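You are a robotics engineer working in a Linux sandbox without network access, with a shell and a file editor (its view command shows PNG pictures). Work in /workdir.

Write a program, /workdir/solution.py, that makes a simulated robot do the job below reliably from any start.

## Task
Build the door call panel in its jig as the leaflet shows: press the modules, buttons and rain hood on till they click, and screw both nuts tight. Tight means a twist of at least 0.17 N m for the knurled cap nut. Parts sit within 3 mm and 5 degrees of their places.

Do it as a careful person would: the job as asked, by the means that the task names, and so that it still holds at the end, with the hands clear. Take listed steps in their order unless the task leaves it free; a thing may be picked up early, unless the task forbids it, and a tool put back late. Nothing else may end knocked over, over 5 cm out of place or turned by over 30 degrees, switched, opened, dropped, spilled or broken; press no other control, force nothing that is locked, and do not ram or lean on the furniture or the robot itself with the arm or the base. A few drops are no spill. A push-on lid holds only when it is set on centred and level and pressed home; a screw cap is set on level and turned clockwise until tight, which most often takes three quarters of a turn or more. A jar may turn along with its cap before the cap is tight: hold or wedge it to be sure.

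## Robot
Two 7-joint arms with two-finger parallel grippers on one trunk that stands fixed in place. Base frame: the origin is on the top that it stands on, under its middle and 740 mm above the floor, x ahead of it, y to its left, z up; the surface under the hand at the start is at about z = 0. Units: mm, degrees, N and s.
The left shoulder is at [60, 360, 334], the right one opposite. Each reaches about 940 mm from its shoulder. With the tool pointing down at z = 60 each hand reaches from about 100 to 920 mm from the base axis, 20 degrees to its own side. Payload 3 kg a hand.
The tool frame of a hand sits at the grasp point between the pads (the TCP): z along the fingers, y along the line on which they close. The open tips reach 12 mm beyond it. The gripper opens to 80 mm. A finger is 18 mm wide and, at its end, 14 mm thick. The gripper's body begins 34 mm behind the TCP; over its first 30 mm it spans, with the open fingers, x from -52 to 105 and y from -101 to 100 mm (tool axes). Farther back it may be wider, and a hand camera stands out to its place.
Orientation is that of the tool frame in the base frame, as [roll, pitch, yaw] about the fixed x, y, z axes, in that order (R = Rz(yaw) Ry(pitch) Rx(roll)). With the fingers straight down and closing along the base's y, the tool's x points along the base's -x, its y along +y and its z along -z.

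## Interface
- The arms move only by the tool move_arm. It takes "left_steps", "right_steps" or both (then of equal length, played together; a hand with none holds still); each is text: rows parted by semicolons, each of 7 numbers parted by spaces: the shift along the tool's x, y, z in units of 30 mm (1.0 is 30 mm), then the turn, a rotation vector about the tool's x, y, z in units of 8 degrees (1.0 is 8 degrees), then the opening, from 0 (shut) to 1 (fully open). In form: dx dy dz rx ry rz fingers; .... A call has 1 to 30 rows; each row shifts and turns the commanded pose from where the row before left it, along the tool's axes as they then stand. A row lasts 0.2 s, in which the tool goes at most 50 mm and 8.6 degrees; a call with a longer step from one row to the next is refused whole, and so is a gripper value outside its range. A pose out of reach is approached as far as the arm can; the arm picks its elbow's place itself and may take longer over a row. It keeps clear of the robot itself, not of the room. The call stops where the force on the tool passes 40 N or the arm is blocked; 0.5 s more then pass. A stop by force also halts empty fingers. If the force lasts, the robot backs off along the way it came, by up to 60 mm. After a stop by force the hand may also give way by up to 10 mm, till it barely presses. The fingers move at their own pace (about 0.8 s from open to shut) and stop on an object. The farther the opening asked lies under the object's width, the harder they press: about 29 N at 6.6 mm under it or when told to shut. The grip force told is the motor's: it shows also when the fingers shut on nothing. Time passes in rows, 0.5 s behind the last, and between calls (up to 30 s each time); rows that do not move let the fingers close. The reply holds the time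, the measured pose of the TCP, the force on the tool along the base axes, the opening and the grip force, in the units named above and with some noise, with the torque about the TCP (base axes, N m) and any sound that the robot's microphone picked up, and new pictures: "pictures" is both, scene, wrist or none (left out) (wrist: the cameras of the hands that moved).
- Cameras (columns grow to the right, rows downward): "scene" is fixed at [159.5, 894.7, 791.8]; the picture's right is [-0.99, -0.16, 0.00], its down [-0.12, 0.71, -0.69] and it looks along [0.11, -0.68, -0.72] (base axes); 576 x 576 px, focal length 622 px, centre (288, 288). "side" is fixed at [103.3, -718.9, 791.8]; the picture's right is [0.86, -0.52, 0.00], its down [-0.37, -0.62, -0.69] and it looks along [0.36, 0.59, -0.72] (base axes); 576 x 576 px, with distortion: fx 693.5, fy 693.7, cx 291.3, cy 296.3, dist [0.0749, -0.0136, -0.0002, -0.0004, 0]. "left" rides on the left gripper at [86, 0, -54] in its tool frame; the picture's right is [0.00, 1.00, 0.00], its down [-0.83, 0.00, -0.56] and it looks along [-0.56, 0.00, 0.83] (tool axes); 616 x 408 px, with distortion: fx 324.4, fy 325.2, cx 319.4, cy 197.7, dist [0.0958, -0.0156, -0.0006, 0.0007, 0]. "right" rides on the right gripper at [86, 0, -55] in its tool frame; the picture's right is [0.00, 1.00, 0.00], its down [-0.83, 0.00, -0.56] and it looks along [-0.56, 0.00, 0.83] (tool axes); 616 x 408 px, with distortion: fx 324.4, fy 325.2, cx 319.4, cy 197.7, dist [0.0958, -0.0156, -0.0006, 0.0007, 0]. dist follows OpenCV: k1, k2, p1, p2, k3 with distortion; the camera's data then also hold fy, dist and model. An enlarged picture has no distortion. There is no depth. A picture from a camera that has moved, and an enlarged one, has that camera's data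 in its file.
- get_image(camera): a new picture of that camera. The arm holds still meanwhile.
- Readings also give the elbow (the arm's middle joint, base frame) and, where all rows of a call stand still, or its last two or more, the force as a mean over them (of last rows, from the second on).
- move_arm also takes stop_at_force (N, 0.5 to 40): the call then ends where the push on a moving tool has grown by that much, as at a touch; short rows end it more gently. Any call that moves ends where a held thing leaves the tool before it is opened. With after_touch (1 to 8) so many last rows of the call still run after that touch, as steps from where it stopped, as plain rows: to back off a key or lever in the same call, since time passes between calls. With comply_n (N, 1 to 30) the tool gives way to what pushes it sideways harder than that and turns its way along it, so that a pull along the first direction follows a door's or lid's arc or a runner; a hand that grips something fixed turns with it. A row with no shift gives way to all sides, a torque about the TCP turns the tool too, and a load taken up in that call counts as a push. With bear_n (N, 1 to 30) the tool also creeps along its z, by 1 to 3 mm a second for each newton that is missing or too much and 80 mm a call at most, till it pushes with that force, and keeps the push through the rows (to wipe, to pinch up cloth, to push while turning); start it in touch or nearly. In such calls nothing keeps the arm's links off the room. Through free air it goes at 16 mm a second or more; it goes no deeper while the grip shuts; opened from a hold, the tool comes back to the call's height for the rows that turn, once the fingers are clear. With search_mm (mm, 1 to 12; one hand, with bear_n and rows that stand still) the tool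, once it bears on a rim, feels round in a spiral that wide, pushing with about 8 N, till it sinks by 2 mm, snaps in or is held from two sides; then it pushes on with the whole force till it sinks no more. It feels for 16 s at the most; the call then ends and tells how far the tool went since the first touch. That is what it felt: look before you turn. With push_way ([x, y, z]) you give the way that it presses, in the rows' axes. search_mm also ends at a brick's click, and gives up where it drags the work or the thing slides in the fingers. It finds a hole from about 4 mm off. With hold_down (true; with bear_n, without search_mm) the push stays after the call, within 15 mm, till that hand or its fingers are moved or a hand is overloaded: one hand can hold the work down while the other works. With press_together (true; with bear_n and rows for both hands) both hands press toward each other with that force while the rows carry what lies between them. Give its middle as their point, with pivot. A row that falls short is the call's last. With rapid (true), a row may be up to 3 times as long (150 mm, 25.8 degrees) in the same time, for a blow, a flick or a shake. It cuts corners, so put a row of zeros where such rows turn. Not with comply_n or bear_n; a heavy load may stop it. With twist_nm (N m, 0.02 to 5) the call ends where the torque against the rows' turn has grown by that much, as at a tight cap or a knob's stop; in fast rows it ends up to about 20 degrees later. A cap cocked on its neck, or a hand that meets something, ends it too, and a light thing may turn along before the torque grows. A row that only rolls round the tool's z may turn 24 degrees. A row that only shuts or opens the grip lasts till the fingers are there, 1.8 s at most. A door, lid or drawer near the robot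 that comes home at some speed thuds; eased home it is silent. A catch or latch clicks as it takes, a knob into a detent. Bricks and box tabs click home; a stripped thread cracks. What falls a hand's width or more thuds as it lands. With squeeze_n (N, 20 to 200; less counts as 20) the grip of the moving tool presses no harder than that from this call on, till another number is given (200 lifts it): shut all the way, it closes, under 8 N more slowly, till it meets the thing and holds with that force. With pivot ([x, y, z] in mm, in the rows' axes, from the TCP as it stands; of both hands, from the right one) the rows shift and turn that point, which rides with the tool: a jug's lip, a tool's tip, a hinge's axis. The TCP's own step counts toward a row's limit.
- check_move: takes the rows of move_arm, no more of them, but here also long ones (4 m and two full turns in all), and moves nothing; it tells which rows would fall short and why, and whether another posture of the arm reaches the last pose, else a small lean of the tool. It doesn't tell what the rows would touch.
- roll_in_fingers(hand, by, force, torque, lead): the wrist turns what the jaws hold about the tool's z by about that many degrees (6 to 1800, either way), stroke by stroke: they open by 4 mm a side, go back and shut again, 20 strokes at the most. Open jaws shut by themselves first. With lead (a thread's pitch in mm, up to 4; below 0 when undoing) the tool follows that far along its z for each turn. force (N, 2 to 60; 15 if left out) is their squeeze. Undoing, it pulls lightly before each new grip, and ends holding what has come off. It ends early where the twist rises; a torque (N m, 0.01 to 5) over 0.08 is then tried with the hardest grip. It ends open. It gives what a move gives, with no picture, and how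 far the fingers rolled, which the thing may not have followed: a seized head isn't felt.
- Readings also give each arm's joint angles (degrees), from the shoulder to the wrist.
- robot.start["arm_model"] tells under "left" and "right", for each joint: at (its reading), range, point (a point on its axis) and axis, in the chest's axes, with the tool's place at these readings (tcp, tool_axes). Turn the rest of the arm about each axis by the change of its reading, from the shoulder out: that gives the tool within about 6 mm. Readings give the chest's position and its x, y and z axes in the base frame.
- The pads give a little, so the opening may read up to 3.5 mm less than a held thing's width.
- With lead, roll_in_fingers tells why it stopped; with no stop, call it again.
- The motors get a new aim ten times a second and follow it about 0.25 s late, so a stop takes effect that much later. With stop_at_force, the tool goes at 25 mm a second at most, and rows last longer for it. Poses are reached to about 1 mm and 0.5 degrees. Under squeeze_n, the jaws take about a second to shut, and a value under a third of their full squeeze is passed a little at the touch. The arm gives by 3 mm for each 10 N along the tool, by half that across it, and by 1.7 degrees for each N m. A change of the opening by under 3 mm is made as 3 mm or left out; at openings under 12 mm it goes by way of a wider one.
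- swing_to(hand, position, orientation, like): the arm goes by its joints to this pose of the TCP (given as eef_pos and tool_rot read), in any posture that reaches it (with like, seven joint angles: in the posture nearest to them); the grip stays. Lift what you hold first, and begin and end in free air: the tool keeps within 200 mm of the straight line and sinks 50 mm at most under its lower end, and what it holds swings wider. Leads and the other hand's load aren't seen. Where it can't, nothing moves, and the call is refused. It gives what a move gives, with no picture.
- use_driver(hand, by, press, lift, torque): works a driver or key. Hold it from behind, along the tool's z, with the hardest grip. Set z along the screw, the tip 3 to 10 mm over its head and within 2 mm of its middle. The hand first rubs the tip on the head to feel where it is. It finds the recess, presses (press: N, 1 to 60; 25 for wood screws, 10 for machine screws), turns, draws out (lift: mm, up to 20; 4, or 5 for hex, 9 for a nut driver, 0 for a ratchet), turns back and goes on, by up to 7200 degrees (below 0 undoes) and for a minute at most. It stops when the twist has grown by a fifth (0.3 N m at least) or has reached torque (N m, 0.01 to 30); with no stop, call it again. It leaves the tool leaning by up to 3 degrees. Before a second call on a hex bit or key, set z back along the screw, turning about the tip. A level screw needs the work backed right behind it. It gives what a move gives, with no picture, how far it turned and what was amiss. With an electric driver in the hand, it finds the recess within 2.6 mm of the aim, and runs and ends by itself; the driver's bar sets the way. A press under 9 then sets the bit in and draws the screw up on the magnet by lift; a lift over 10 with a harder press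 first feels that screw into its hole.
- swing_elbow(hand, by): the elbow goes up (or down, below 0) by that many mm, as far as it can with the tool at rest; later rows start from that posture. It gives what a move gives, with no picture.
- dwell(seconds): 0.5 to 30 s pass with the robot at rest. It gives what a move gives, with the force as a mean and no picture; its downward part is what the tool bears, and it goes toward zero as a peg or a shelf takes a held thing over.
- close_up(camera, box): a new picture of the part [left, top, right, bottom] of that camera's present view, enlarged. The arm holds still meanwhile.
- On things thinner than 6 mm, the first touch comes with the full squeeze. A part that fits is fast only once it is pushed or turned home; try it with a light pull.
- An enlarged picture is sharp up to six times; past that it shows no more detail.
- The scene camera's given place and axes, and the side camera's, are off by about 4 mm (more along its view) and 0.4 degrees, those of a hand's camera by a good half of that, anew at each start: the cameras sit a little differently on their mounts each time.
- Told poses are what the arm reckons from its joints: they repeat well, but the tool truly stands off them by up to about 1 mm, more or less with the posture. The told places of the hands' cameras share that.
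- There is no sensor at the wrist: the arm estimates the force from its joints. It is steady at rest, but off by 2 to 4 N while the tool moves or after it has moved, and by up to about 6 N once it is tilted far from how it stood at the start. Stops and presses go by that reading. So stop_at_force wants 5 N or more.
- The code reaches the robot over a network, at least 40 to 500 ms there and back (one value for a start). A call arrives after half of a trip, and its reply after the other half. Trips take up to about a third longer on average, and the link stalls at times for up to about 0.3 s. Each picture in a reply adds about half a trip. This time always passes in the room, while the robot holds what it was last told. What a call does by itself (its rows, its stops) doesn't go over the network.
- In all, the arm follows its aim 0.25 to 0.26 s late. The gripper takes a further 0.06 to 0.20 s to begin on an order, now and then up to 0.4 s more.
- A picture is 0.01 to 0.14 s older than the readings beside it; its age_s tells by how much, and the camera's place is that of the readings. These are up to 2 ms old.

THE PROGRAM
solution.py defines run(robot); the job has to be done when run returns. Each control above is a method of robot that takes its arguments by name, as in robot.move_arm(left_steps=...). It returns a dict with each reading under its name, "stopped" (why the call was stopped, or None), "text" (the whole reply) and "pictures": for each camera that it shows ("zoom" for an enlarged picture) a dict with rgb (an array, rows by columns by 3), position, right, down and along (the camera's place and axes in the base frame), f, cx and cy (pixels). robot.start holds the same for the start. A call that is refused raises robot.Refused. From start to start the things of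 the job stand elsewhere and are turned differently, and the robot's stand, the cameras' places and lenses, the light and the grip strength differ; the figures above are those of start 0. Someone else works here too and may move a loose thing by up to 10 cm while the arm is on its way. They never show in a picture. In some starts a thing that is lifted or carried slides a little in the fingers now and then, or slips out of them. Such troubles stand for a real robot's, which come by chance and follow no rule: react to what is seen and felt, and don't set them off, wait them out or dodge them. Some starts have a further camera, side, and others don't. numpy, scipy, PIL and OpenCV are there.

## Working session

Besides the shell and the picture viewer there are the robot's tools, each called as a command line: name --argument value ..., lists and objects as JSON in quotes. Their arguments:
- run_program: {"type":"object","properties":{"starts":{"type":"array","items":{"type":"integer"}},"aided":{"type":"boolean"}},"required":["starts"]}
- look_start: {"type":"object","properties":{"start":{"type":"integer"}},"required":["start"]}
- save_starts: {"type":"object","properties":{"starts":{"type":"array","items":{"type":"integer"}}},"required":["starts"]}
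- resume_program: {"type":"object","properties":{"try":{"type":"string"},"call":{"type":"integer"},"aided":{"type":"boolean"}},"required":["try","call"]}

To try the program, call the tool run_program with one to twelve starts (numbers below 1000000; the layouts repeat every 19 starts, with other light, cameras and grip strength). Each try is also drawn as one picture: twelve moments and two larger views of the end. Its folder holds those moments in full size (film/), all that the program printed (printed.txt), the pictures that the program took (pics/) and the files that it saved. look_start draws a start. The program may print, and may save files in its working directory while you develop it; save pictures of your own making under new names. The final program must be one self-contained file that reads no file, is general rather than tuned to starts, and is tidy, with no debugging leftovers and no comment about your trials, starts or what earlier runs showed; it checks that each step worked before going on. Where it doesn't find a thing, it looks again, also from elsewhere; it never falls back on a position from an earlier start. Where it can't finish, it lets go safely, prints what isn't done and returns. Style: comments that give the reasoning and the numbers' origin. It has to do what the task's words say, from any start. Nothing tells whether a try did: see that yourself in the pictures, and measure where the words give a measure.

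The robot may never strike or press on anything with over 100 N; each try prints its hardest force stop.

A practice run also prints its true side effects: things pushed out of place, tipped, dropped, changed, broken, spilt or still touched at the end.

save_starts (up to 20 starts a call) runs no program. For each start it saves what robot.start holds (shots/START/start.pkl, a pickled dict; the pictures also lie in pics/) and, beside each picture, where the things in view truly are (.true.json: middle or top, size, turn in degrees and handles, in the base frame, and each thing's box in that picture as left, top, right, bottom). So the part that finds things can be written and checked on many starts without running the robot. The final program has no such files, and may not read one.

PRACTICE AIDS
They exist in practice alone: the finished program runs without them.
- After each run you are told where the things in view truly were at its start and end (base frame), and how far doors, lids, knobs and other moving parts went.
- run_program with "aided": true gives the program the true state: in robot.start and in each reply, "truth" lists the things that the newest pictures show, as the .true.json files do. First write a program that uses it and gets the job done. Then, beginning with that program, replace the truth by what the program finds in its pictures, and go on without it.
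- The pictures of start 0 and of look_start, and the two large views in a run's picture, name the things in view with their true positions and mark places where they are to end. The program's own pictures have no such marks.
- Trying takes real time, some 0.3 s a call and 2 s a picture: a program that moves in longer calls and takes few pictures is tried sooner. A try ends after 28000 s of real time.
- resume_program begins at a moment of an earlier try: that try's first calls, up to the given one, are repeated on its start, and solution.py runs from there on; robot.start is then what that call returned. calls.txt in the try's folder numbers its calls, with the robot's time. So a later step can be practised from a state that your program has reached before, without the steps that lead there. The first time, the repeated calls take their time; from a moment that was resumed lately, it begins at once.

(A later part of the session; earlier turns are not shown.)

```bash
cd /workdir && cat src/10_geometry.py src/20_shapes.py
```

```text
"""Build the door call panel in its jig.

Only the hands' cameras are used: they come close enough to place a part to half a millimetre.
Each thing is known as a few coloured solids. It is found by its paints, and then measured by
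pulling its edges onto those of an enlarged picture: on the table, in the fingers and on its seat.

One arm works while the other stands back. A planner picks the arm and the grasp; where no single
grasp will do, as for the buttons that lie on their sides, the part is laid down on the way.
A push fit counts as done when its click is heard, a nut when its torque stops the hand, and any
other part when it is seen on its seat. Whatever goes otherwise raises Trouble: the part is then
put down or sought anew, and a fresh plan is made that avoids what failed.
"""

import collections
import contextlib
import functools
import itertools
import math
import re

import cv2
import numpy as np
from scipy import ndimage
from scipy.spatial import ConvexHull, cKDTree
from scipy.spatial.distance import cdist
from scipy.spatial.transform import Rotation


# ---------------------------------------------------------------------------------------------
# Poses: 4 x 4 matrices, in mm and degrees
# ---------------------------------------------------------------------------------------------

def shift(x=0.0, y=0.0, z=0.0):
    T = np.eye(4)
    T[:3, 3] = x, y, z
    return T


def turn(x=0.0, y=0.0, z=0.0):
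    """The turn by a rotation vector."""
    T = np.eye(4)
    T[:3, :3] = Rotation.from_rotvec([x, y, z], degrees=True).as_matrix()
    return T


def inverse(T):
    U = np.eye(4)
    U[:3, :3] = T[:3, :3].T
    U[:3, 3] = -T[:3, :3].T @ T[:3, 3]
    return U


def apply(T, points):
    return np.asarray(points, float) @ T[:3, :3].T + T[:3, 3]


def rotvec(T):
    return Rotation.from_matrix(T[:3, :3]).as_rotvec(degrees=True)


def nudge(T, step, centre=None):
    """T shifted by step[:3] and turned by step[3:] about a centre, both along the base axes."""
    centre = T[:3, 3] if centre is None else centre
    return shift(*(centre + step[:3])) @ turn(*step[3:]) @ shift(*-centre) @ T


def difference(A, B):
    """The nudge that takes pose A to pose B."""
    return np.r_[B[:3, 3] - A[:3, 3], rotvec(B @ inverse(A))]


def apart(A, B):
    """Distance and angle between two poses."""
    step = difference(A, B)
    return norm(step[:3]), norm(step[3:])


def norm(v):
    return float(np.linalg.norm(v))


def heading(v):
    return math.degrees(math.atan2(v[1], v[0]))


def on_table(x, y, yaw):
    return shift(x, y, 0) @ turn(z=yaw)


# ---------------------------------------------------------------------------------------------
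# Shapes of the things, measured in calibrated close-ups from several sides. x runs along the
# panel from its orange end, z = 0 is each thing's underside.
# ---------------------------------------------------------------------------------------------

# How each paint looks from above, once a picture is balanced so that the mat looks as given.
PAINTS = {
    'mat': (68, 102, 133), 'cream': (186, 179, 157), 'paper': (178, 173, 162),
    'white': (193, 190, 184), 'grey': (113, 113, 113), 'steel': (94, 100, 110),
    'black': (36, 36, 36), 'orange': (185, 95, 45), 'pcb': (25, 70, 38), 'brass': (150, 112, 22),
    'red': (160, 32, 32), 'yellow': (194, 155, 30), 'green': (35, 105, 52), 'blue': (30, 68, 142),
}


def rectangle(x0, x1, y0, y1, z):
    return [(x0, y0, z), (x1, y0, z), (x1, y1, z), (x0, y1, z)]


def circle(x, y, r, z, n=20):
    return [(x + r * math.cos(a), y + r * math.sin(a), z) for a in np.arange(n) * 2 * math.pi / n]


class Shape:
    """Coloured convex solids, and the lines that show on them as edges in a picture."""

    def __init__(self):
        self.solids, self.lines, self.pinches = [], [], []
        self.symmetries = [np.eye(4)]

    def solid(self, colour, corners):
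        self.solids.append((colour, np.array(corners, float)))

    def line(self, *points):
        self.lines += [np.array(pair, float) for pair in zip(points, points[1:])]

    def loop(self, points):
        self.line(*points, points[0])

    def box(self, colour, x0, x1, y0, y1, z0, z1, chamfer=0.0, edges='top sides'):
        """A box with its top edges chamfered; `edges` names those that show well."""
        (x0, x1), (y0, y1), c = sorted((x0, x1)), sorted((y0, y1)), chamfer
        foot, rim = rectangle(x0, x1, y0, y1, z0), rectangle(x0, x1, y0, y1, z1 - c)
        top = rectangle(x0 + c, x1 - c, y0 + c, y1 - c, z1)
        self.solid(colour, foot + rim + top)
        if 'top' in edges:
            self.loop(rim)
            if c:
                self.loop(top)
        if 'foot' in edges:
            self.loop(foot)
        if 'sides' in edges:
            for pair in zip(foot, rim):
                self.line(*pair)

    def peg(self, colour, x, y, r, z0, z1):
        self.solid(colour, circle(x, y, r, z0, 12) + circle(x, y, r, z1, 12))

    def pinch(self, axis, x0, x1, y0, y1, z0, z1, offsets=(0,), cost=0.0):
        """A block that the jaws can close on along an axis, at its middle or so far beside it."""
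        self.pinches.append((axis, np.array([[x0, y0, z0], [x1, y1, z1]]), offsets, cost))

    def finish(self, spacing):
        """Sample the lines and the faces, and keep each solid as its planes for ray casting."""
        points, tangents, owners = [], [], []
        for i, (a, b) in enumerate(self.lines):
            n = max(1, round(norm(b - a) / spacing))
            points += list(a + np.outer((np.arange(n) + 0.5) / n, b - a))
            tangents += [(b - a) / norm(b - a)] * n
            owners += [i] * n
        self.points, self.tangents, self.owners = map(np.array, (points, tangents, owners))
        hulls = [ConvexHull(corners) for _, corners in self.solids]
        self.planes = [np.unique(hull.equations.round(6), axis=0) for hull in hulls]
        self.corners = np.vstack([corners for _, corners in self.solids])
        self.bounds = np.column_stack([self.corners.min(0), self.corners.max(0)])[None]
        self.middle, self.size = self.bounds[0].mean(1), np.ptp(self.corners, axis=0)
        self.is_long = self.size[0] > 200

        rng, rows = np.random.default_rng(0), []
        for (paint, corners), hull in zip(self.solids, hulls):
            faces = corners[hull.simplices]
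            sides = faces[:, 1:] - faces[:, :1]
            areas = np.linalg.norm(np.cross(sides[:, 0], sides[:, 1]), axis=1) / 2
            i = np.searchsorted(areas.cumsum(), np.arange(0, hull.area - 1e-6, 3 * spacing ** 2))
            spots = (rng.dirichlet([1, 1, 1], len(i))[..., None] * faces[i]).sum(1)
            rows.append(np.c_[spots, hull.equations[i, :3], [list(PAINTS).index(paint)] * len(i)])
        rows = rng.permutation(np.vstack(rows))      # so that any first few are a fair sample
        for planes in self.planes:
            outside = rows[:, :3] + 0.2 * rows[:, 3:6]
            rows = rows[(outside @ planes[:, :3].T + planes[:, 3]).max(1) > 0]
        self.skin, self.normals, self.paints = rows[:, :3], rows[:, 3:6], rows[:, 6].astype(int)
        self.bulk = np.vstack([self.skin, self.corners, self.points])
        return self

    def rests(self):
        """The ways to lie on the table, upright first, each with the middle over the origin."""
        rests = []
        for R in (np.eye(4), turn(y=90), turn(y=-90), turn(x=90), turn(x=-90), turn(x=180)):
            if not any(np.allclose((R @ S)[2], T[2] * [1, 1, 1, 0])
                       for S in self.symmetries for T in rests):
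                x, y, _ = apply(R, self.middle)
                rests.append(shift(-x, -y, -apply(R, self.corners)[:, 2].min()) @ R)
        return [T for T in rests if T[2, 3] < 100]      # a long part does not stand on its end

    def hides(self, eye, points):
        """Which points a solid covers, seen from the eye (both in the shape's own frame)."""
        hidden = np.zeros(len(points), bool)
        for planes in self.planes:
            # The solids are shrunk a little, so that none hides its own edges.
            height = planes[:, :3] @ eye + planes[:, 3] + 0.08
            rate = (points - eye) @ planes[:, :3].T
            t = -height / np.where(np.abs(rate) < 1e-9, 1e-9, rate)
            enter = np.where(rate < -1e-9, t, 0).max(1)
            hidden |= enter < np.where(rate >= -1e-9, t, 1).min(1).clip(max=1)
        return hidden


def joined(items):
    """One shape for the edges of several (shape, pose) that move together."""
    s = Shape()
    s.points = np.vstack([apply(T, shape.points) for shape, T in items])
    s.tangents = np.vstack([shape.tangents @ T[:3, :3].T for shape, T in items])
    s.planes = [planes @ inverse(T) for shape, T in items for planes in shape.planes]
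    s.middle = s.points.mean(0)
    return s


# Per module: its place along the panel, its length, its colour, and the length of its header.
MODULES = {
    'camera': (-98.5, 30, 'black', 12),
    'speaker': (-60.5, 36, 'grey', 16),
    'red': (-8.5, 18, 'red', 20),
    'yellow': (13.5, 18, 'yellow', 20),
    'green': (35.5, 18, 'green', 20),
    'blue': (57.5, 18, 'blue', 20),
    'reader': (92.5, 40, 'white', 22),
}
STUD_X = 129.5
BLOCK_X = -29.5


def jig_shape():
    s = Shape()
    s.box('cream', -170, 170, -42, 42, 0, 10, 1.6, edges='')
    for a in (-1, 1):
        s.line((-168, 42 * a, 8.4), (168, 42 * a, 8.4))
        s.line((170 * a, -40, 8.4), (170 * a, 40, 8.4))
        profile = [(0, 10), (0, 15), (3, 18), (8, 18), (8, 10)]     # a stop, with its lead-in
        ends = [[((142.8 + d) * a, y, z) for d, z in profile] for y in (-18, 18)]
        s.solid('cream' if a > 0 else 'orange', ends[0] + ends[1])
        s.loop([ends[0][2], ends[0][3], ends[1][3], ends[1][2]])
        if a < 0:
            s.loop(rectangle(-142.8, -150.8, -18, 18, 10))
            s.line(ends[0][1], ends[1][1])
        for b in (-1, 1):
            ends = [[(x * a, (24.8 + d) * b, z) for d, z in profile] for x in (80, 115.2)]
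            s.solid('cream', ends[0] + ends[1])
            s.line(ends[0][2], ends[0][3], ends[1][3], ends[1][2])
            s.line(ends[0][1], ends[1][1])
            s.loop(circle(160 * a, 32 * b, 4.4, 10.5, 8))
    s.loop(circle(84.5, 0, 3.8, 13.5, 12))
    return s.finish(2.0)


def backplate_shape():
    s = Shape()
    s.box('grey', -142, 142, -24, 24, 0, 4, edges='foot')
    for a in (-1, 1):
        s.box('grey' if a > 0 else 'orange', 121 * a, 142 * a, -24, 24, 4, 16, edges='top')
        profile = [(0, 4), (0, 14.8), (1.2, 16), (3, 16), (3, 4)]     # a wall, with its lead-in
        s.solid('grey', [(x, (21 + d) * a, z) for d, z in profile for x in (-121, 121)])
        s.solid('grey', [((118 + d) * a, y, z) for d, z in profile for y in (-21, 21)])
        s.box('grey', -118, 118, 17 * a, 21 * a, 4, 10, edges='')
        for y, z in ((24, 16), (17, 10), (17, 4)):
            s.line((-118, y * a, z), (118, y * a, z))
        s.peg('grey', STUD_X * a, 0, 3, 16, 43)
        s.loop(circle(STUD_X * a, 0, 2, 43, 8))
    s.loop(rectangle(-119.2, 119.2, -22.2, 22.2, 16))
    s.loop(rectangle(-118, 118, -21, 21, 14.8))
    s.loop(circle(84.5, 0, 6, 4))
    s.line((BLOCK_X - 3, 21, 15), (BLOCK_X - 3, 17.7, 15), (BLOCK_X + 3, 17.7, 15),
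           (BLOCK_X + 3, 21, 15))
    s.pinch('y', -142, 142, -24, 24, 0, 16, (0, -20, 20, -40, 40, -60, 60))
    return s.finish(2.0)


def board_shape():
    s = Shape()
    s.box('pcb', -117.5, 117.5, -20.5, 20.5, 0, 1.6, edges='')
    for z in (0, 1.6):
        s.line((BLOCK_X + 4, 17, z), (BLOCK_X + 4, 20.5, z), (117.5, 20.5, z), (117.5, -20.5, z),
               (-117.5, -20.5, z), (-117.5, 20.5, z), (BLOCK_X - 4, 20.5, z), (BLOCK_X - 4, 17, z))
    s.box('orange', BLOCK_X - 6, BLOCK_X + 6, -14, 14, 1.6, 16.6, edges='top foot sides')
    for x, _, colour, length in MODULES.values():
        s.box(colour, x - 3.5, x + 3.5, -length / 2, length / 2, 1.6, 7.1, 1.5, 'top foot')
    s.pinch('y', BLOCK_X - 6, BLOCK_X + 6, -14, 14, 1.6, 16.6)
    s.pinch('x', BLOCK_X - 6, BLOCK_X + 6, -14, 14, 1.6, 16.6, cost=1.0)
    return s.finish(2.0)


def fascia_shape():
    s = Shape()
    bars = [-118]
    for x, length, _, _ in MODULES.values():
        window = [x - length / 2 - 0.75, x + length / 2 + 0.75]
        s.loop(rectangle(*window, -15.75, 15.75, 19.5))
        bars += window
    for x0, x1 in zip(bars[::2], bars[1::2] + [118]):
        s.box('steel', x0, x1, -15.75, 15.75, 17, 19.5, edges='')
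    for a in (-1, 1):
        s.box('steel', -142, 142, 21.5 * a, 24 * a, 0, 17, edges='')
        s.box('steel', -118, 118, 15.75 * a, 24 * a, 17, 19.5, edges='')
        s.box('steel', 118 * a, 142 * a, -24, 24, 0, 19.5, edges='top')
        s.line((-118, 24 * a, 19.5), (118, 24 * a, 19.5))
        s.line((-142, 24 * a, 17), (142, 24 * a, 17))
        s.loop(circle(STUD_X * a, 0, 3.6, 19.5, 16))
    s.pinch('y', -142, 142, -24, 24, 0, 19.5, (0, -20, 20, -40, 40, -60, 60))
    return s.finish(2.0)


def module_shape(name):
    _, length, colour, _ = MODULES[name]
    s, a = Shape(), length / 2
    s.symmetries.append(turn(z=180))
    s.box('black', -a, a, -15, 15, 0, 6, edges='top foot sides')
    s.box('pcb', -a, a, -15, 15, 6, 7.6, edges='top')
    s.box(colour, -a, a, -15, 15, 7.6, 25, 1.5)
    if name == 'camera':
        for r in (9, 11.5):
            s.loop(circle(0, 0, r, 25.5, 24))
    elif name == 'speaker':
        for i in range(-3, 4):
            half = 10.5 - abs(i)
            s.loop(rectangle(4.2 * i - 0.9, 4.2 * i + 0.9, -half, half, 25))
    elif name == 'reader':
        for r in (3, 4, 6.5, 7.5, 10.2, 11.2):
            s.loop(circle(0, 0, r, 25, 24))
    else:
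        s.loop(circle(0, 0, 6.2, 25.3))
        for b in (-1, 1):
            s.loop(rectangle(-5.5, 5.5, 9.5 * b, 11.3 * b, 25))
        s.loop(rectangle(-4.8, 4.8, -11.3, 11.3, 0))
    s.pinch('y', -a, a, -15, 15, 0, 23.5, (0, -a / 3, a / 3))
    s.pinch('x', -a, a, -15, 15, 0, 23.5, (0, -7, 7, -13, 13), cost=0.3)
    s.pinch('z', -a, a, -14, 14, 0, 25, (0, -5, 5), cost=0.6)
    return s.finish(1.2)


def nut_shape():
    s = Shape()
    s.symmetries = [turn(z=a) for a in range(0, 360, 30)]
    s.solid('brass', circle(0, 0, 11.5, 0) + circle(0, 0, 11.5, 11.5) + circle(0, 0, 10, 13))
    for r, z in ((4.1, 0), (10.9, 0), (11.6, 0), (11.6, 11.5), (10, 13)):
        s.loop(circle(0, 0, r, z, 30))
    s.pinch('y', -5, 5, -11.3, 11.3, 0, 12, (0, -4, 4))
    return s.finish(1.2)


def hood_shape():
    s = Shape()
    s.box('black', -27.5, -24.5, -27.5, 27.5, 0, 33, edges='')
    for z in (0, 33):
        s.line((-24.5, -24.5, z), (-24.5, 24.5, z))
        s.line((-27.5, -27.5, z), (-27.5, 27.5, z))
    for a in (-1, 1):
        profile = [(-27.5, 0), (27.5, 0), (27.5, 18), (2.5, 33), (-27.5, 33)]
        s.solid('black', [(x, y * a, z) for x, z in profile for y in (24.5, 27.5)])
        s.loop([(x, 27.5 * a, z) for x, z in profile])
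        s.line(*[(max(x, -24.5), 24.5 * a, z) for x, z in profile])
        s.box('black', -24.5, 25.5, 20.5 * a, 24.5 * a, 9, 12, edges='')
        for z in (9, 12):
            s.line((-24.5, 20.5 * a, z), (25.5, 20.5 * a, z), (25.5, 24.5 * a, z))
        for z in (0, 18):
            s.line((27.5, 24.5 * a, z), (27.5, 27.5 * a, z))
        s.pinch('y', -20, 6, 26 * a - 1.5, 26 * a + 1.5, 12, 33, (0, -7, 7), cost=2.5)
    s.pinch('y', -27.5, 14, -27.5, 27.5, 0, 33, (0, -10, 10))
    s.pinch('x', -27.5, -24.5, -20, 20, 12, 33, (0, -8, 8), cost=2.0)
    return s.finish(1.5)


def leaflet_shape():
    """A sheet that leans back at 60 degrees on its base plate; it faces -y."""
    s = Shape()
    ends = [[(x, 56.5, 265), (x, -96.5, 1), (x, 96.5, 1)] for x in (-210, 210)]
    s.solid('paper', ends[0] + ends[1])
    s.line(*ends[0])
    s.line(*ends[1])
    s.line(ends[0][1], ends[1][1])
    return s.finish(6.0)


def fingers_shape(gap):
    """The two fingers in the tool frame, with the straight edges of their black pads."""
    s = Shape()
    for side in (-1, 1):
        def at(x, y, z):
            return x, side * (gap / 2 + y), z
        s.solid('black', [at(x, y, z) for x in (-7.6, 9) for y in (0, 14.3) for z in (-6, 9.5)])
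        s.solid('white', [at(x, y, z) for x in (-10, 10) for y, z in (
            (8.5, -6.1), (16, -6.1), (16, -34), (27, -34))])
        s.line(at(9, 9.45, 8), at(9, 9.45, -4.5))
        s.line(at(9, 14.3, 8), at(9, 14.3, -4.5))
        s.line(at(9, 1.5, 9.5), at(9, 13.5, 9.5))
        s.line(at(-7.6, 1.5, -6), at(-7.6, 7, -6))
        s.line(at(-5, 8, -6), at(7, 8, -6))
    return s.finish(1.0)


SHAPES = {'jig': jig_shape(), 'backplate': backplate_shape(), 'board': board_shape(),
          'fascia': fascia_shape(), 'nut': nut_shape(), 'hood': hood_shape(),
          'leaflet': leaflet_shape(),
          **{name: module_shape(name) for name in MODULES}}
```

```bash
cd /workdir && cat src/70_job.py
```

```text
# ---------------------------------------------------------------------------------------------
# The job
# ---------------------------------------------------------------------------------------------

# The leaflet's steps: each part, its place along the panel and its height over the table.
STEPS = [('backplate', 0, 10), ('board', 0, 20.6),
         *[(kind, x, 22.3) for kind, (x, *_) in MODULES.items()],
         ('fascia', 0, 26), ('nut', -STUD_X, 45.5), ('nut', STUD_X, 45.5), ('hood', -117.5, 36.5)]
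CLICKING = (*MODULES, 'hood')
SQUEEZE = 40        # N; enough to press a part home, yet a nut slips before its thread suffers
TWIST = 0.35        # N m; twice what the nuts need, as the arm's estimate of it is rough
THREAD = 6.5        # mm that a nut goes down its stud, at 1 mm a turn
# From close by, 0.6 and more of a shape's edges are found in its true pose, and 0.4 in a wrong one.
GOOD, MATCH = 0.56, 0.45


class Job:
    def __init__(self, robot):
        self.jig, self.parts = Thing('jig'), [Thing(*step) for step in STEPS]
        self.room = Room([self.jig, *self.parts])
        self.arms = left, right = [Arm(robot, name, self.room) for name in ('left', 'right')]
        left.other, right.other = right, left
        self.finder, self.planner = Finder(self.room, self.arms), Planner(self.room, self.arms)
        self.troubles = Trouble, robot.Refused
        self.origin = None      # where the part in the hand was picked up

    # -- the panel --

    @property
    def built(self):
        """The parts that are on so far; they shift together within the jig's play."""
        return [part for part in self.parts if part.fitted] or [self.jig]

    def seat(self, part, like=np.eye(4)):
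        """Where a part belongs; of the ways that it may face there, the one most like a pose."""
        base = self.built[0]
        seat = base.pose @ inverse(base.seat) @ part.seat
        return min((seat @ S for S in part.shape.symmetries), key=lambda T: apart(T, like)[1])

    def miss(self, part):
        return corner_miss(part.shape, part.pose, self.seat(part, part.pose))

    def lies_on_seat(self, part):
        """Whether a part lacks no more than its last push or turns; any other is taken off."""
        limit = THREAD + 3 if part.kind == 'nut' else 4.5 if part.kind in CLICKING else 0
        return part.pose is not None and self.miss(part) < limit

    def view_seat(self, arm, part):
        """Take a picture round a part's seat, and measure in it where the panel stands."""
        corners = box_corners(part.shape.bounds + [[[-45, 45], [-15, 15], [0, 0]]])
        view = arm.look(apply(self.seat(part), corners))
        built, base, fingers = self.built, self.built[0], view.blockers
        view.blockers = fingers + self.room.known([self.jig, *built])
        places = [inverse(base.pose) @ thing.pose for thing in built]
        panel = joined([(thing.shape, T) for thing, T in zip(built, places)])
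        level = on_table(*base.pose[:2, 3], heading(base.pose[:3, 0])) @ base.seat
        error = 4 if base is self.jig else 1.2      # the jig has been seen from afar only
        pose, support = fit_pose(panel, level, [view], [error, error, 0.7, 0.05, 0.05, error / 4])
        if support < 0.7 * MATCH:       # many of the panel's edges lie in its own shade
            raise Trouble('the panel does not look as it should')
        for thing, T in zip(built, places):
            thing.pose = pose @ T
        view.blockers = fingers + [thing.item for thing in built]
        return view

    def check_seat(self, arm, part):
        """Measure a part that was just let go; gives how far its corners are off their places."""
        view = self.view_seat(arm, part)
        shape, seat, tilt = part.shape, self.seat(part, part.pose), 120 / part.shape.size.max()
        # It lies either on its seat, or some mm higher and aslant.
        fits = [fit_pose(shape, shift(z=z) @ seat, [view], np.repeat([error, error * tilt], 3))
                for z, error in ((0, 1), (5, 2.5))]
        part.pose, support = max(fits, key=lambda fit: fit[1] + 0.03 * (fit is fits[0]))
        if support < MATCH:
            part.lose()
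            raise Trouble(f'the {part.kind} does not show on its seat')
        return self.miss(part)

    # -- carrying --

    def approach(self, arm, tool):
        self.planner.at = arm, tool
        arm.hover(tool)

    def reach(self, part, move):
        """Look at a part from close by, and bring the open fingers to it."""
        arm, shape = move.arm, part.shape
        arm.grip(move.width + JAW_ROOM)
        self.approach(arm, part.pose @ move.grasp)
        view = arm.look(apply(part.pose, box_corners(shape.bounds + (-12, 12))))
        view.blockers += self.room.known([part])
        freedom = aslant(shape, part.pose, 1) if part.aslant else [lying(shape, 2.5)]
        pose, support = fit_pose(shape, part.pose, [view], *freedom)
        # In poor light a true pose may show less, so each new search lowers the bar.
        if support < max(GOOD - 0.04 * (1 + part.searches), MATCH):
            part.lose()
            raise Trouble(f'the {part.kind} is not where it was')
        part.pose, tool = pose, pose @ move.grasp
        arm.move(shift(z=arm.aim[2, 3] - tool[2, 3]) @ tool)
        if arm.touch(tool, 12) and arm.aim[2, 3] > tool[2, 3] + 2:
            raise Trouble(f'the hand met something over the {part.kind}')

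    def take(self, part, move):
        self.reach(part, move)
        move.arm.grip(0, squeeze_n=SQUEEZE)
        # The pads give, so the opening may read up to 3.5 mm short.
        if not -3.5 < move.arm.read('opening') - move.width < 1.5:
            raise Trouble(f'the fingers did not close on the {part.kind} as planned')

    def pick(self, part, move):
        self.take(part, move)
        arm, self.origin = move.arm, part.pose
        arm.load = Load(part, inverse(part.pose) @ arm.aim, move.width)
        self.room.snapped, part.searches = False, 0
        part.lose()
        arm.rise(arm.aim)

    def view_load(self, arm, slide):
        """Measure how the part sits between the pads, along which it may have slid so many mm."""
        shape, grasp = arm.load.thing.shape, arm.load.grasp
        guess = arm.pose @ inverse(grasp)
        view = arm.look(apply(guess, box_corners(shape.bounds + (-10, 10))))
        exposed = len(view.visible(shape, guess))
        view.blockers += self.room.known()
        pose, support = fit_pose(shape, guess, [view], [slide, 0.3, slide, 0.7, 3, 0.7], arm.pose)
        # It may have slid further, or swung about the line between the pads. Behind a neighbour,
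        # too few of its edges show to tell that.
        if support < GOOD and len(view.visible(shape, guess)) > 0.7 * exposed:
            guesses = [arm.pose @ shift(x, 0, z) @ turn(y=angle) @ inverse(grasp)
                       for x, z, angle in itertools.product((-4, 4), (-2, 5), (0, -14, 14))]
            fits = [fit_pose(shape, T, [view], [3, 0.3, 3, 1, 5, 1], arm.pose) for T in guesses]
            pose, support = max([(pose, support + 0.1), *fits], key=lambda fit: fit[1])
            if support < MATCH:
                raise Trouble(f'the {arm.load.thing.kind} does not show in the fingers')
        arm.load = arm.load._replace(grasp=inverse(pose) @ arm.pose)
        return pose

    def lower(self, arm, target):
        """Lower the load to a pose till it touches; gives how far over that it stopped."""
        self.view_load(arm, 2)
        tool = target @ arm.load.grasp
        arm.move(shift(z=max(arm.aim[2, 3] - tool[2, 3], 40)) @ tool)
        arm.touch(shift(z=-6) @ tool, 36)
        return arm.pose[2, 3] - tool[2, 3]

    def lay_down(self, arm, target, result):
        self.approach(arm, target @ arm.load.grasp)
        if self.lower(arm, target) > 4:
            raise Trouble('something lies in the way on the table')
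        arm.load.thing.put(result)
        arm.let_go()

    # -- fitting --

    def height_over(self, arm, target):
        """How far the load's highest end stands over its seat; infinite if it is beside it."""
        if self.room.snapped:
            return 0.0
        corners = box_corners(arm.load.thing.shape.bounds)
        off = apply(self.view_load(arm, 0.8), corners) - apply(target, corners)
        return off[:, 2].max() if norm(off[:, :2].mean(0)) < 5 else np.inf

    def insert(self, arm, target):
        """Bring the load down onto its seat, and feel for that where the load hangs on a rim."""
        part = arm.load.thing
        # A module goes in to 2 mm over its seat; it hangs at 3.5 mm on its header's chamfer and at
        # 6.5 mm on its top. An end of a long part hangs at 5 mm or more.
        allowed = THREAD + 0.7 if part.kind == 'nut' else 3.0
        for attempt in range(3):
            self.lower(arm, target)
            height = self.height_over(arm, target)
            if part.kind == 'camera' and height > 5.6 and (part.tries < 3 or attempt):
                # Its top is square but its socket is oblong, so it may be a quarter turn off. Both
                # ways get a plain try first, as feeling round would push it off the header.
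                arm.load = arm.load._replace(grasp=turn(z=-90) @ arm.load.grasp)
                self.origin = self.origin @ turn(z=90)
                break
            if allowed < height < 15:
                arm.move(rest=4, bear_n=8, search_mm=2 + attempt, push_way=list(-arm.aim[2, :3]))
                height = self.height_over(arm, target)
            if height <= allowed:
                part.put(shift(z=height) @ target)
                part.seated, arm.load = True, None
                return
            arm.rise(target @ arm.load.grasp)
        raise Trouble(f'the {part.kind} does not go onto its seat')

    def press(self, arm):
        """Press a held part till it clicks. It takes up to 25 N; the arm gives 9 mm under 30 N."""
        arm.move(shift(z=-16) @ arm.aim, step=1.5, stop_at_force=30)

    def press_hood(self, arm, hood):
        """Press with a fingertip on each side wall; no more than it takes, lest they slip off."""
        for _ in range(12):
            if not self.room.snapped and arm.read('contact_force')[2] < 27:
                arm.move(shift(z=-2) @ arm.aim, step=1)     # about 7 N more
        # Rocked from finger to finger, it is at some point pressed by both alike.
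        axis, top = np.cross(arm.aim[:3, 1], (0, 0, 1)), hood.middle + (0, 0, 12)
        for angle in (1, 3, 5):
            if not self.room.snapped:
                poses = [nudge(arm.aim, np.r_[0, 0, 0, a * axis], top) for a in (-angle, angle, 0)]
                if arm.move(*poses, rate=0.6, bear_n=30, push_way=list(-arm.aim[2, :3])):
                    return

    def free_turn(self, arm, stud, way):
        """The poses through which the hand can turn about a stud, clockwise or back."""
        q, poses = arm.joints, []
        for angle in range(8, 170, 8):
            tool = screwed(stud, way * angle) @ arm.aim
            q, reached = arm.chain.solve(tool[None], q, free=True)
            if not reached[0] or arm.chain.slack(q)[0] < 4 or arm.self_gap(q)[0] < 0:
                break
            poses.append(tool)
        while poses and not arm.can(*poses):
            poses = poses[:-2]
        return poses

    def screw(self, arm, nut, move):
        """Turn a nut down stroke by stroke; tells whether it is tight.

        The torque's estimate may stop a stroke for nothing, so it has to stop three in a row.
        """
        seat_z, stops = self.seat(nut)[2, 3], 0
        left = nut.pose[2, 3] - seat_z      # in mm, and so in turns
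        # Each mm too deep gives a push of 3 N; the first stroke needs one to make the thread catch.
        for depth in [2.2] + [1] * 60:
            start, poses = arm.aim, self.free_turn(arm, nut.pose, 1)
            poses = [shift(z=-depth - 8 * i / 360) @ T for i, T in enumerate(poses)]
            # A turn past the thread's end means that a weak grip slips short of the twist.
            stopped = arm.move(*poses, twist_nm=TWIST if left > -1 else 0.7 * TWIST)
            angle = apart(start, arm.pose)[1]
            left -= angle / 360
            nut.pose = shift(z=seat_z + max(left, 0) - nut.pose[2, 3]) @ nut.pose
            stops = stops + 1 if stopped else 0
            if stops >= 3 and angle < 60:
                return 'torque' in stopped and left < 1.5
            if left < -4:
                break
            arm.grip(move.width + JAW_ROOM)
            # The next grip is the planned one, centred on the nut where it now stands.
            yaw = heading(arm.aim[:3, 1]) - heading((nut.pose @ move.grasp)[:3, 1])
            arm.move(nut.pose @ turn(z=yaw) @ move.grasp)
            arm.move(*self.free_turn(arm, nut.pose, -1))
            arm.grip(0, squeeze_n=SQUEEZE)
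            if abs(arm.read('opening') - move.width) > 3:
                break
        return False

    def put_on(self, part, move):
        """Carry a part to its seat; the fingers still hold it there."""
        # The arm's errors change with its posture, so the seat is measured in the one that counts.
        arm = move.arm
        arm.grip(move.width + JAW_ROOM)
        self.approach(arm, move.target @ move.grasp)
        self.view_seat(arm, part)
        target = self.seat(part, move.target)
        self.pick(part, move)
        self.approach(arm, target @ arm.load.grasp)
        part.tries += 1
        self.insert(arm, target)

    def fit(self, part, move):
        """Take a part to its seat, unless it lies there already, and fix it there."""
        arm = move.arm
        if part.seated and part.kind == 'hood':
            self.reach(part, move)
            self.press_hood(arm, part)
        else:
            (self.take if part.seated else self.put_on)(part, move)
            # Pressed by one wall, the hood would only tilt.
            if part.kind in CLICKING and move.width > 10:
                self.press(arm)
        fast = self.screw(arm, part, move) if part.kind == 'nut' else part.kind not in CLICKING
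        arm.let_go()
        if not (part.kind in CLICKING and self.room.snapped):
            miss = self.check_seat(arm, part)
            if miss > 3.5 or not fast:      # 3 mm are allowed, and the camera is good to half a mm
                part.seated, part.aslant = self.lies_on_seat(part), True
                raise Trouble(f'the {part.kind} is not home yet')
        if part is not self.parts[0]:
            part.pose = self.seat(part, part.pose)
        part.fitted = True

    # -- the whole --

    def recover(self, part):
        """Put back what is held, and lift the hands clear."""
        self.planner.failures.append(self.planner.at)
        self.planner.at = None
        for arm in self.arms:
            if arm.load:
                with contextlib.suppress(Trouble):
                    arm.rise(arm.aim)
                    self.lay_down(arm, self.origin, self.origin)
                    return
            if arm.load:        # it cannot go back, so it is set down right here
                with contextlib.suppress(Trouble):
                    arm.touch(shift(z=-arm.aim[2, 3]) @ arm.aim, 0)
                part.lose(arm.aim[:3, 3])
            if arm.load or arm.aim[2, 3] < 90:      # the finished panel stands 70 mm high
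                arm.let_go()

    def advance(self, part, straight):
        """Make one move with a part: to its seat, or to a spot for a new grip."""
        move = self.planner.plan(part, self.seat(part), straight)
        if move.arm is None:
            part.lose()
            raise Trouble(f'no way is found to move the {part.kind}')
        if move.result is None:
            self.fit(part, move)
        else:
            self.pick(part, move)
            self.lay_down(move.arm, move.target, move.result)

    def attempt(self, part, straight=True):
        if part.pose is None:
            if not self.finder.seek(part):
                raise Trouble(f'the {part.kind} is not found')
            part.seated = self.lies_on_seat(part)
        try:
            self.advance(part, straight)
        except self.troubles as trouble:
            print(f'Trying again: {trouble}.')
            self.recover(part)

    def explore(self):
        for arm in self.arms:
            # The leaflet stands 265 mm high, from x = 500 on.
            up = shift(z=420 - arm.aim[2, 3]) @ arm.aim
            arm.move(shift(z=np.clip(350 - arm.aim[2, 3], 0, 100)) @ arm.aim,
                     shift(x=min(0, 520 - up[0, 3])) @ up)
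        self.finder.survey()
        if self.jig.pose is None and not self.finder.seek(self.jig):
            raise Trouble('the jig is not found')
        self.jig.seated = True

    def is_cramped(self, part):
        """Whether a loose part lies so near the jig that the panel will be in the hand's way."""
        if part.pose is None or part.seated:
            return False
        # Half a module, and a finger beside it.
        return box_distance(self.jig.shape.bounds, apply(inverse(self.jig.pose), part.middle)) < 28

    def build(self):
        for step, part in enumerate(self.parts):
            if part.kind == 'camera':       # from here on the panel grows tall
                for other in self.parts[step + 1:]:
                    if not other.shape.is_long and self.is_cramped(other):
                        self.attempt(other, straight=False)
            for _ in range(18):
                if not part.fitted:
                    self.attempt(part)
            if not part.fitted:
                raise Trouble(f'the {part.kind} could not be fitted')


def run(robot):
    job = Job(robot)
    try:
        job.explore()
        job.build()
    except job.troubles as trouble:
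        print(f'Giving up: {trouble}.')
    for arm in job.arms:
        with contextlib.suppress(*job.troubles):
            arm.travel(PARKED)
    left = [part.kind for part in job.parts if not part.fitted]
    print(f'Not done: {", ".join(left)}.' if left else 'The panel is built.')
```

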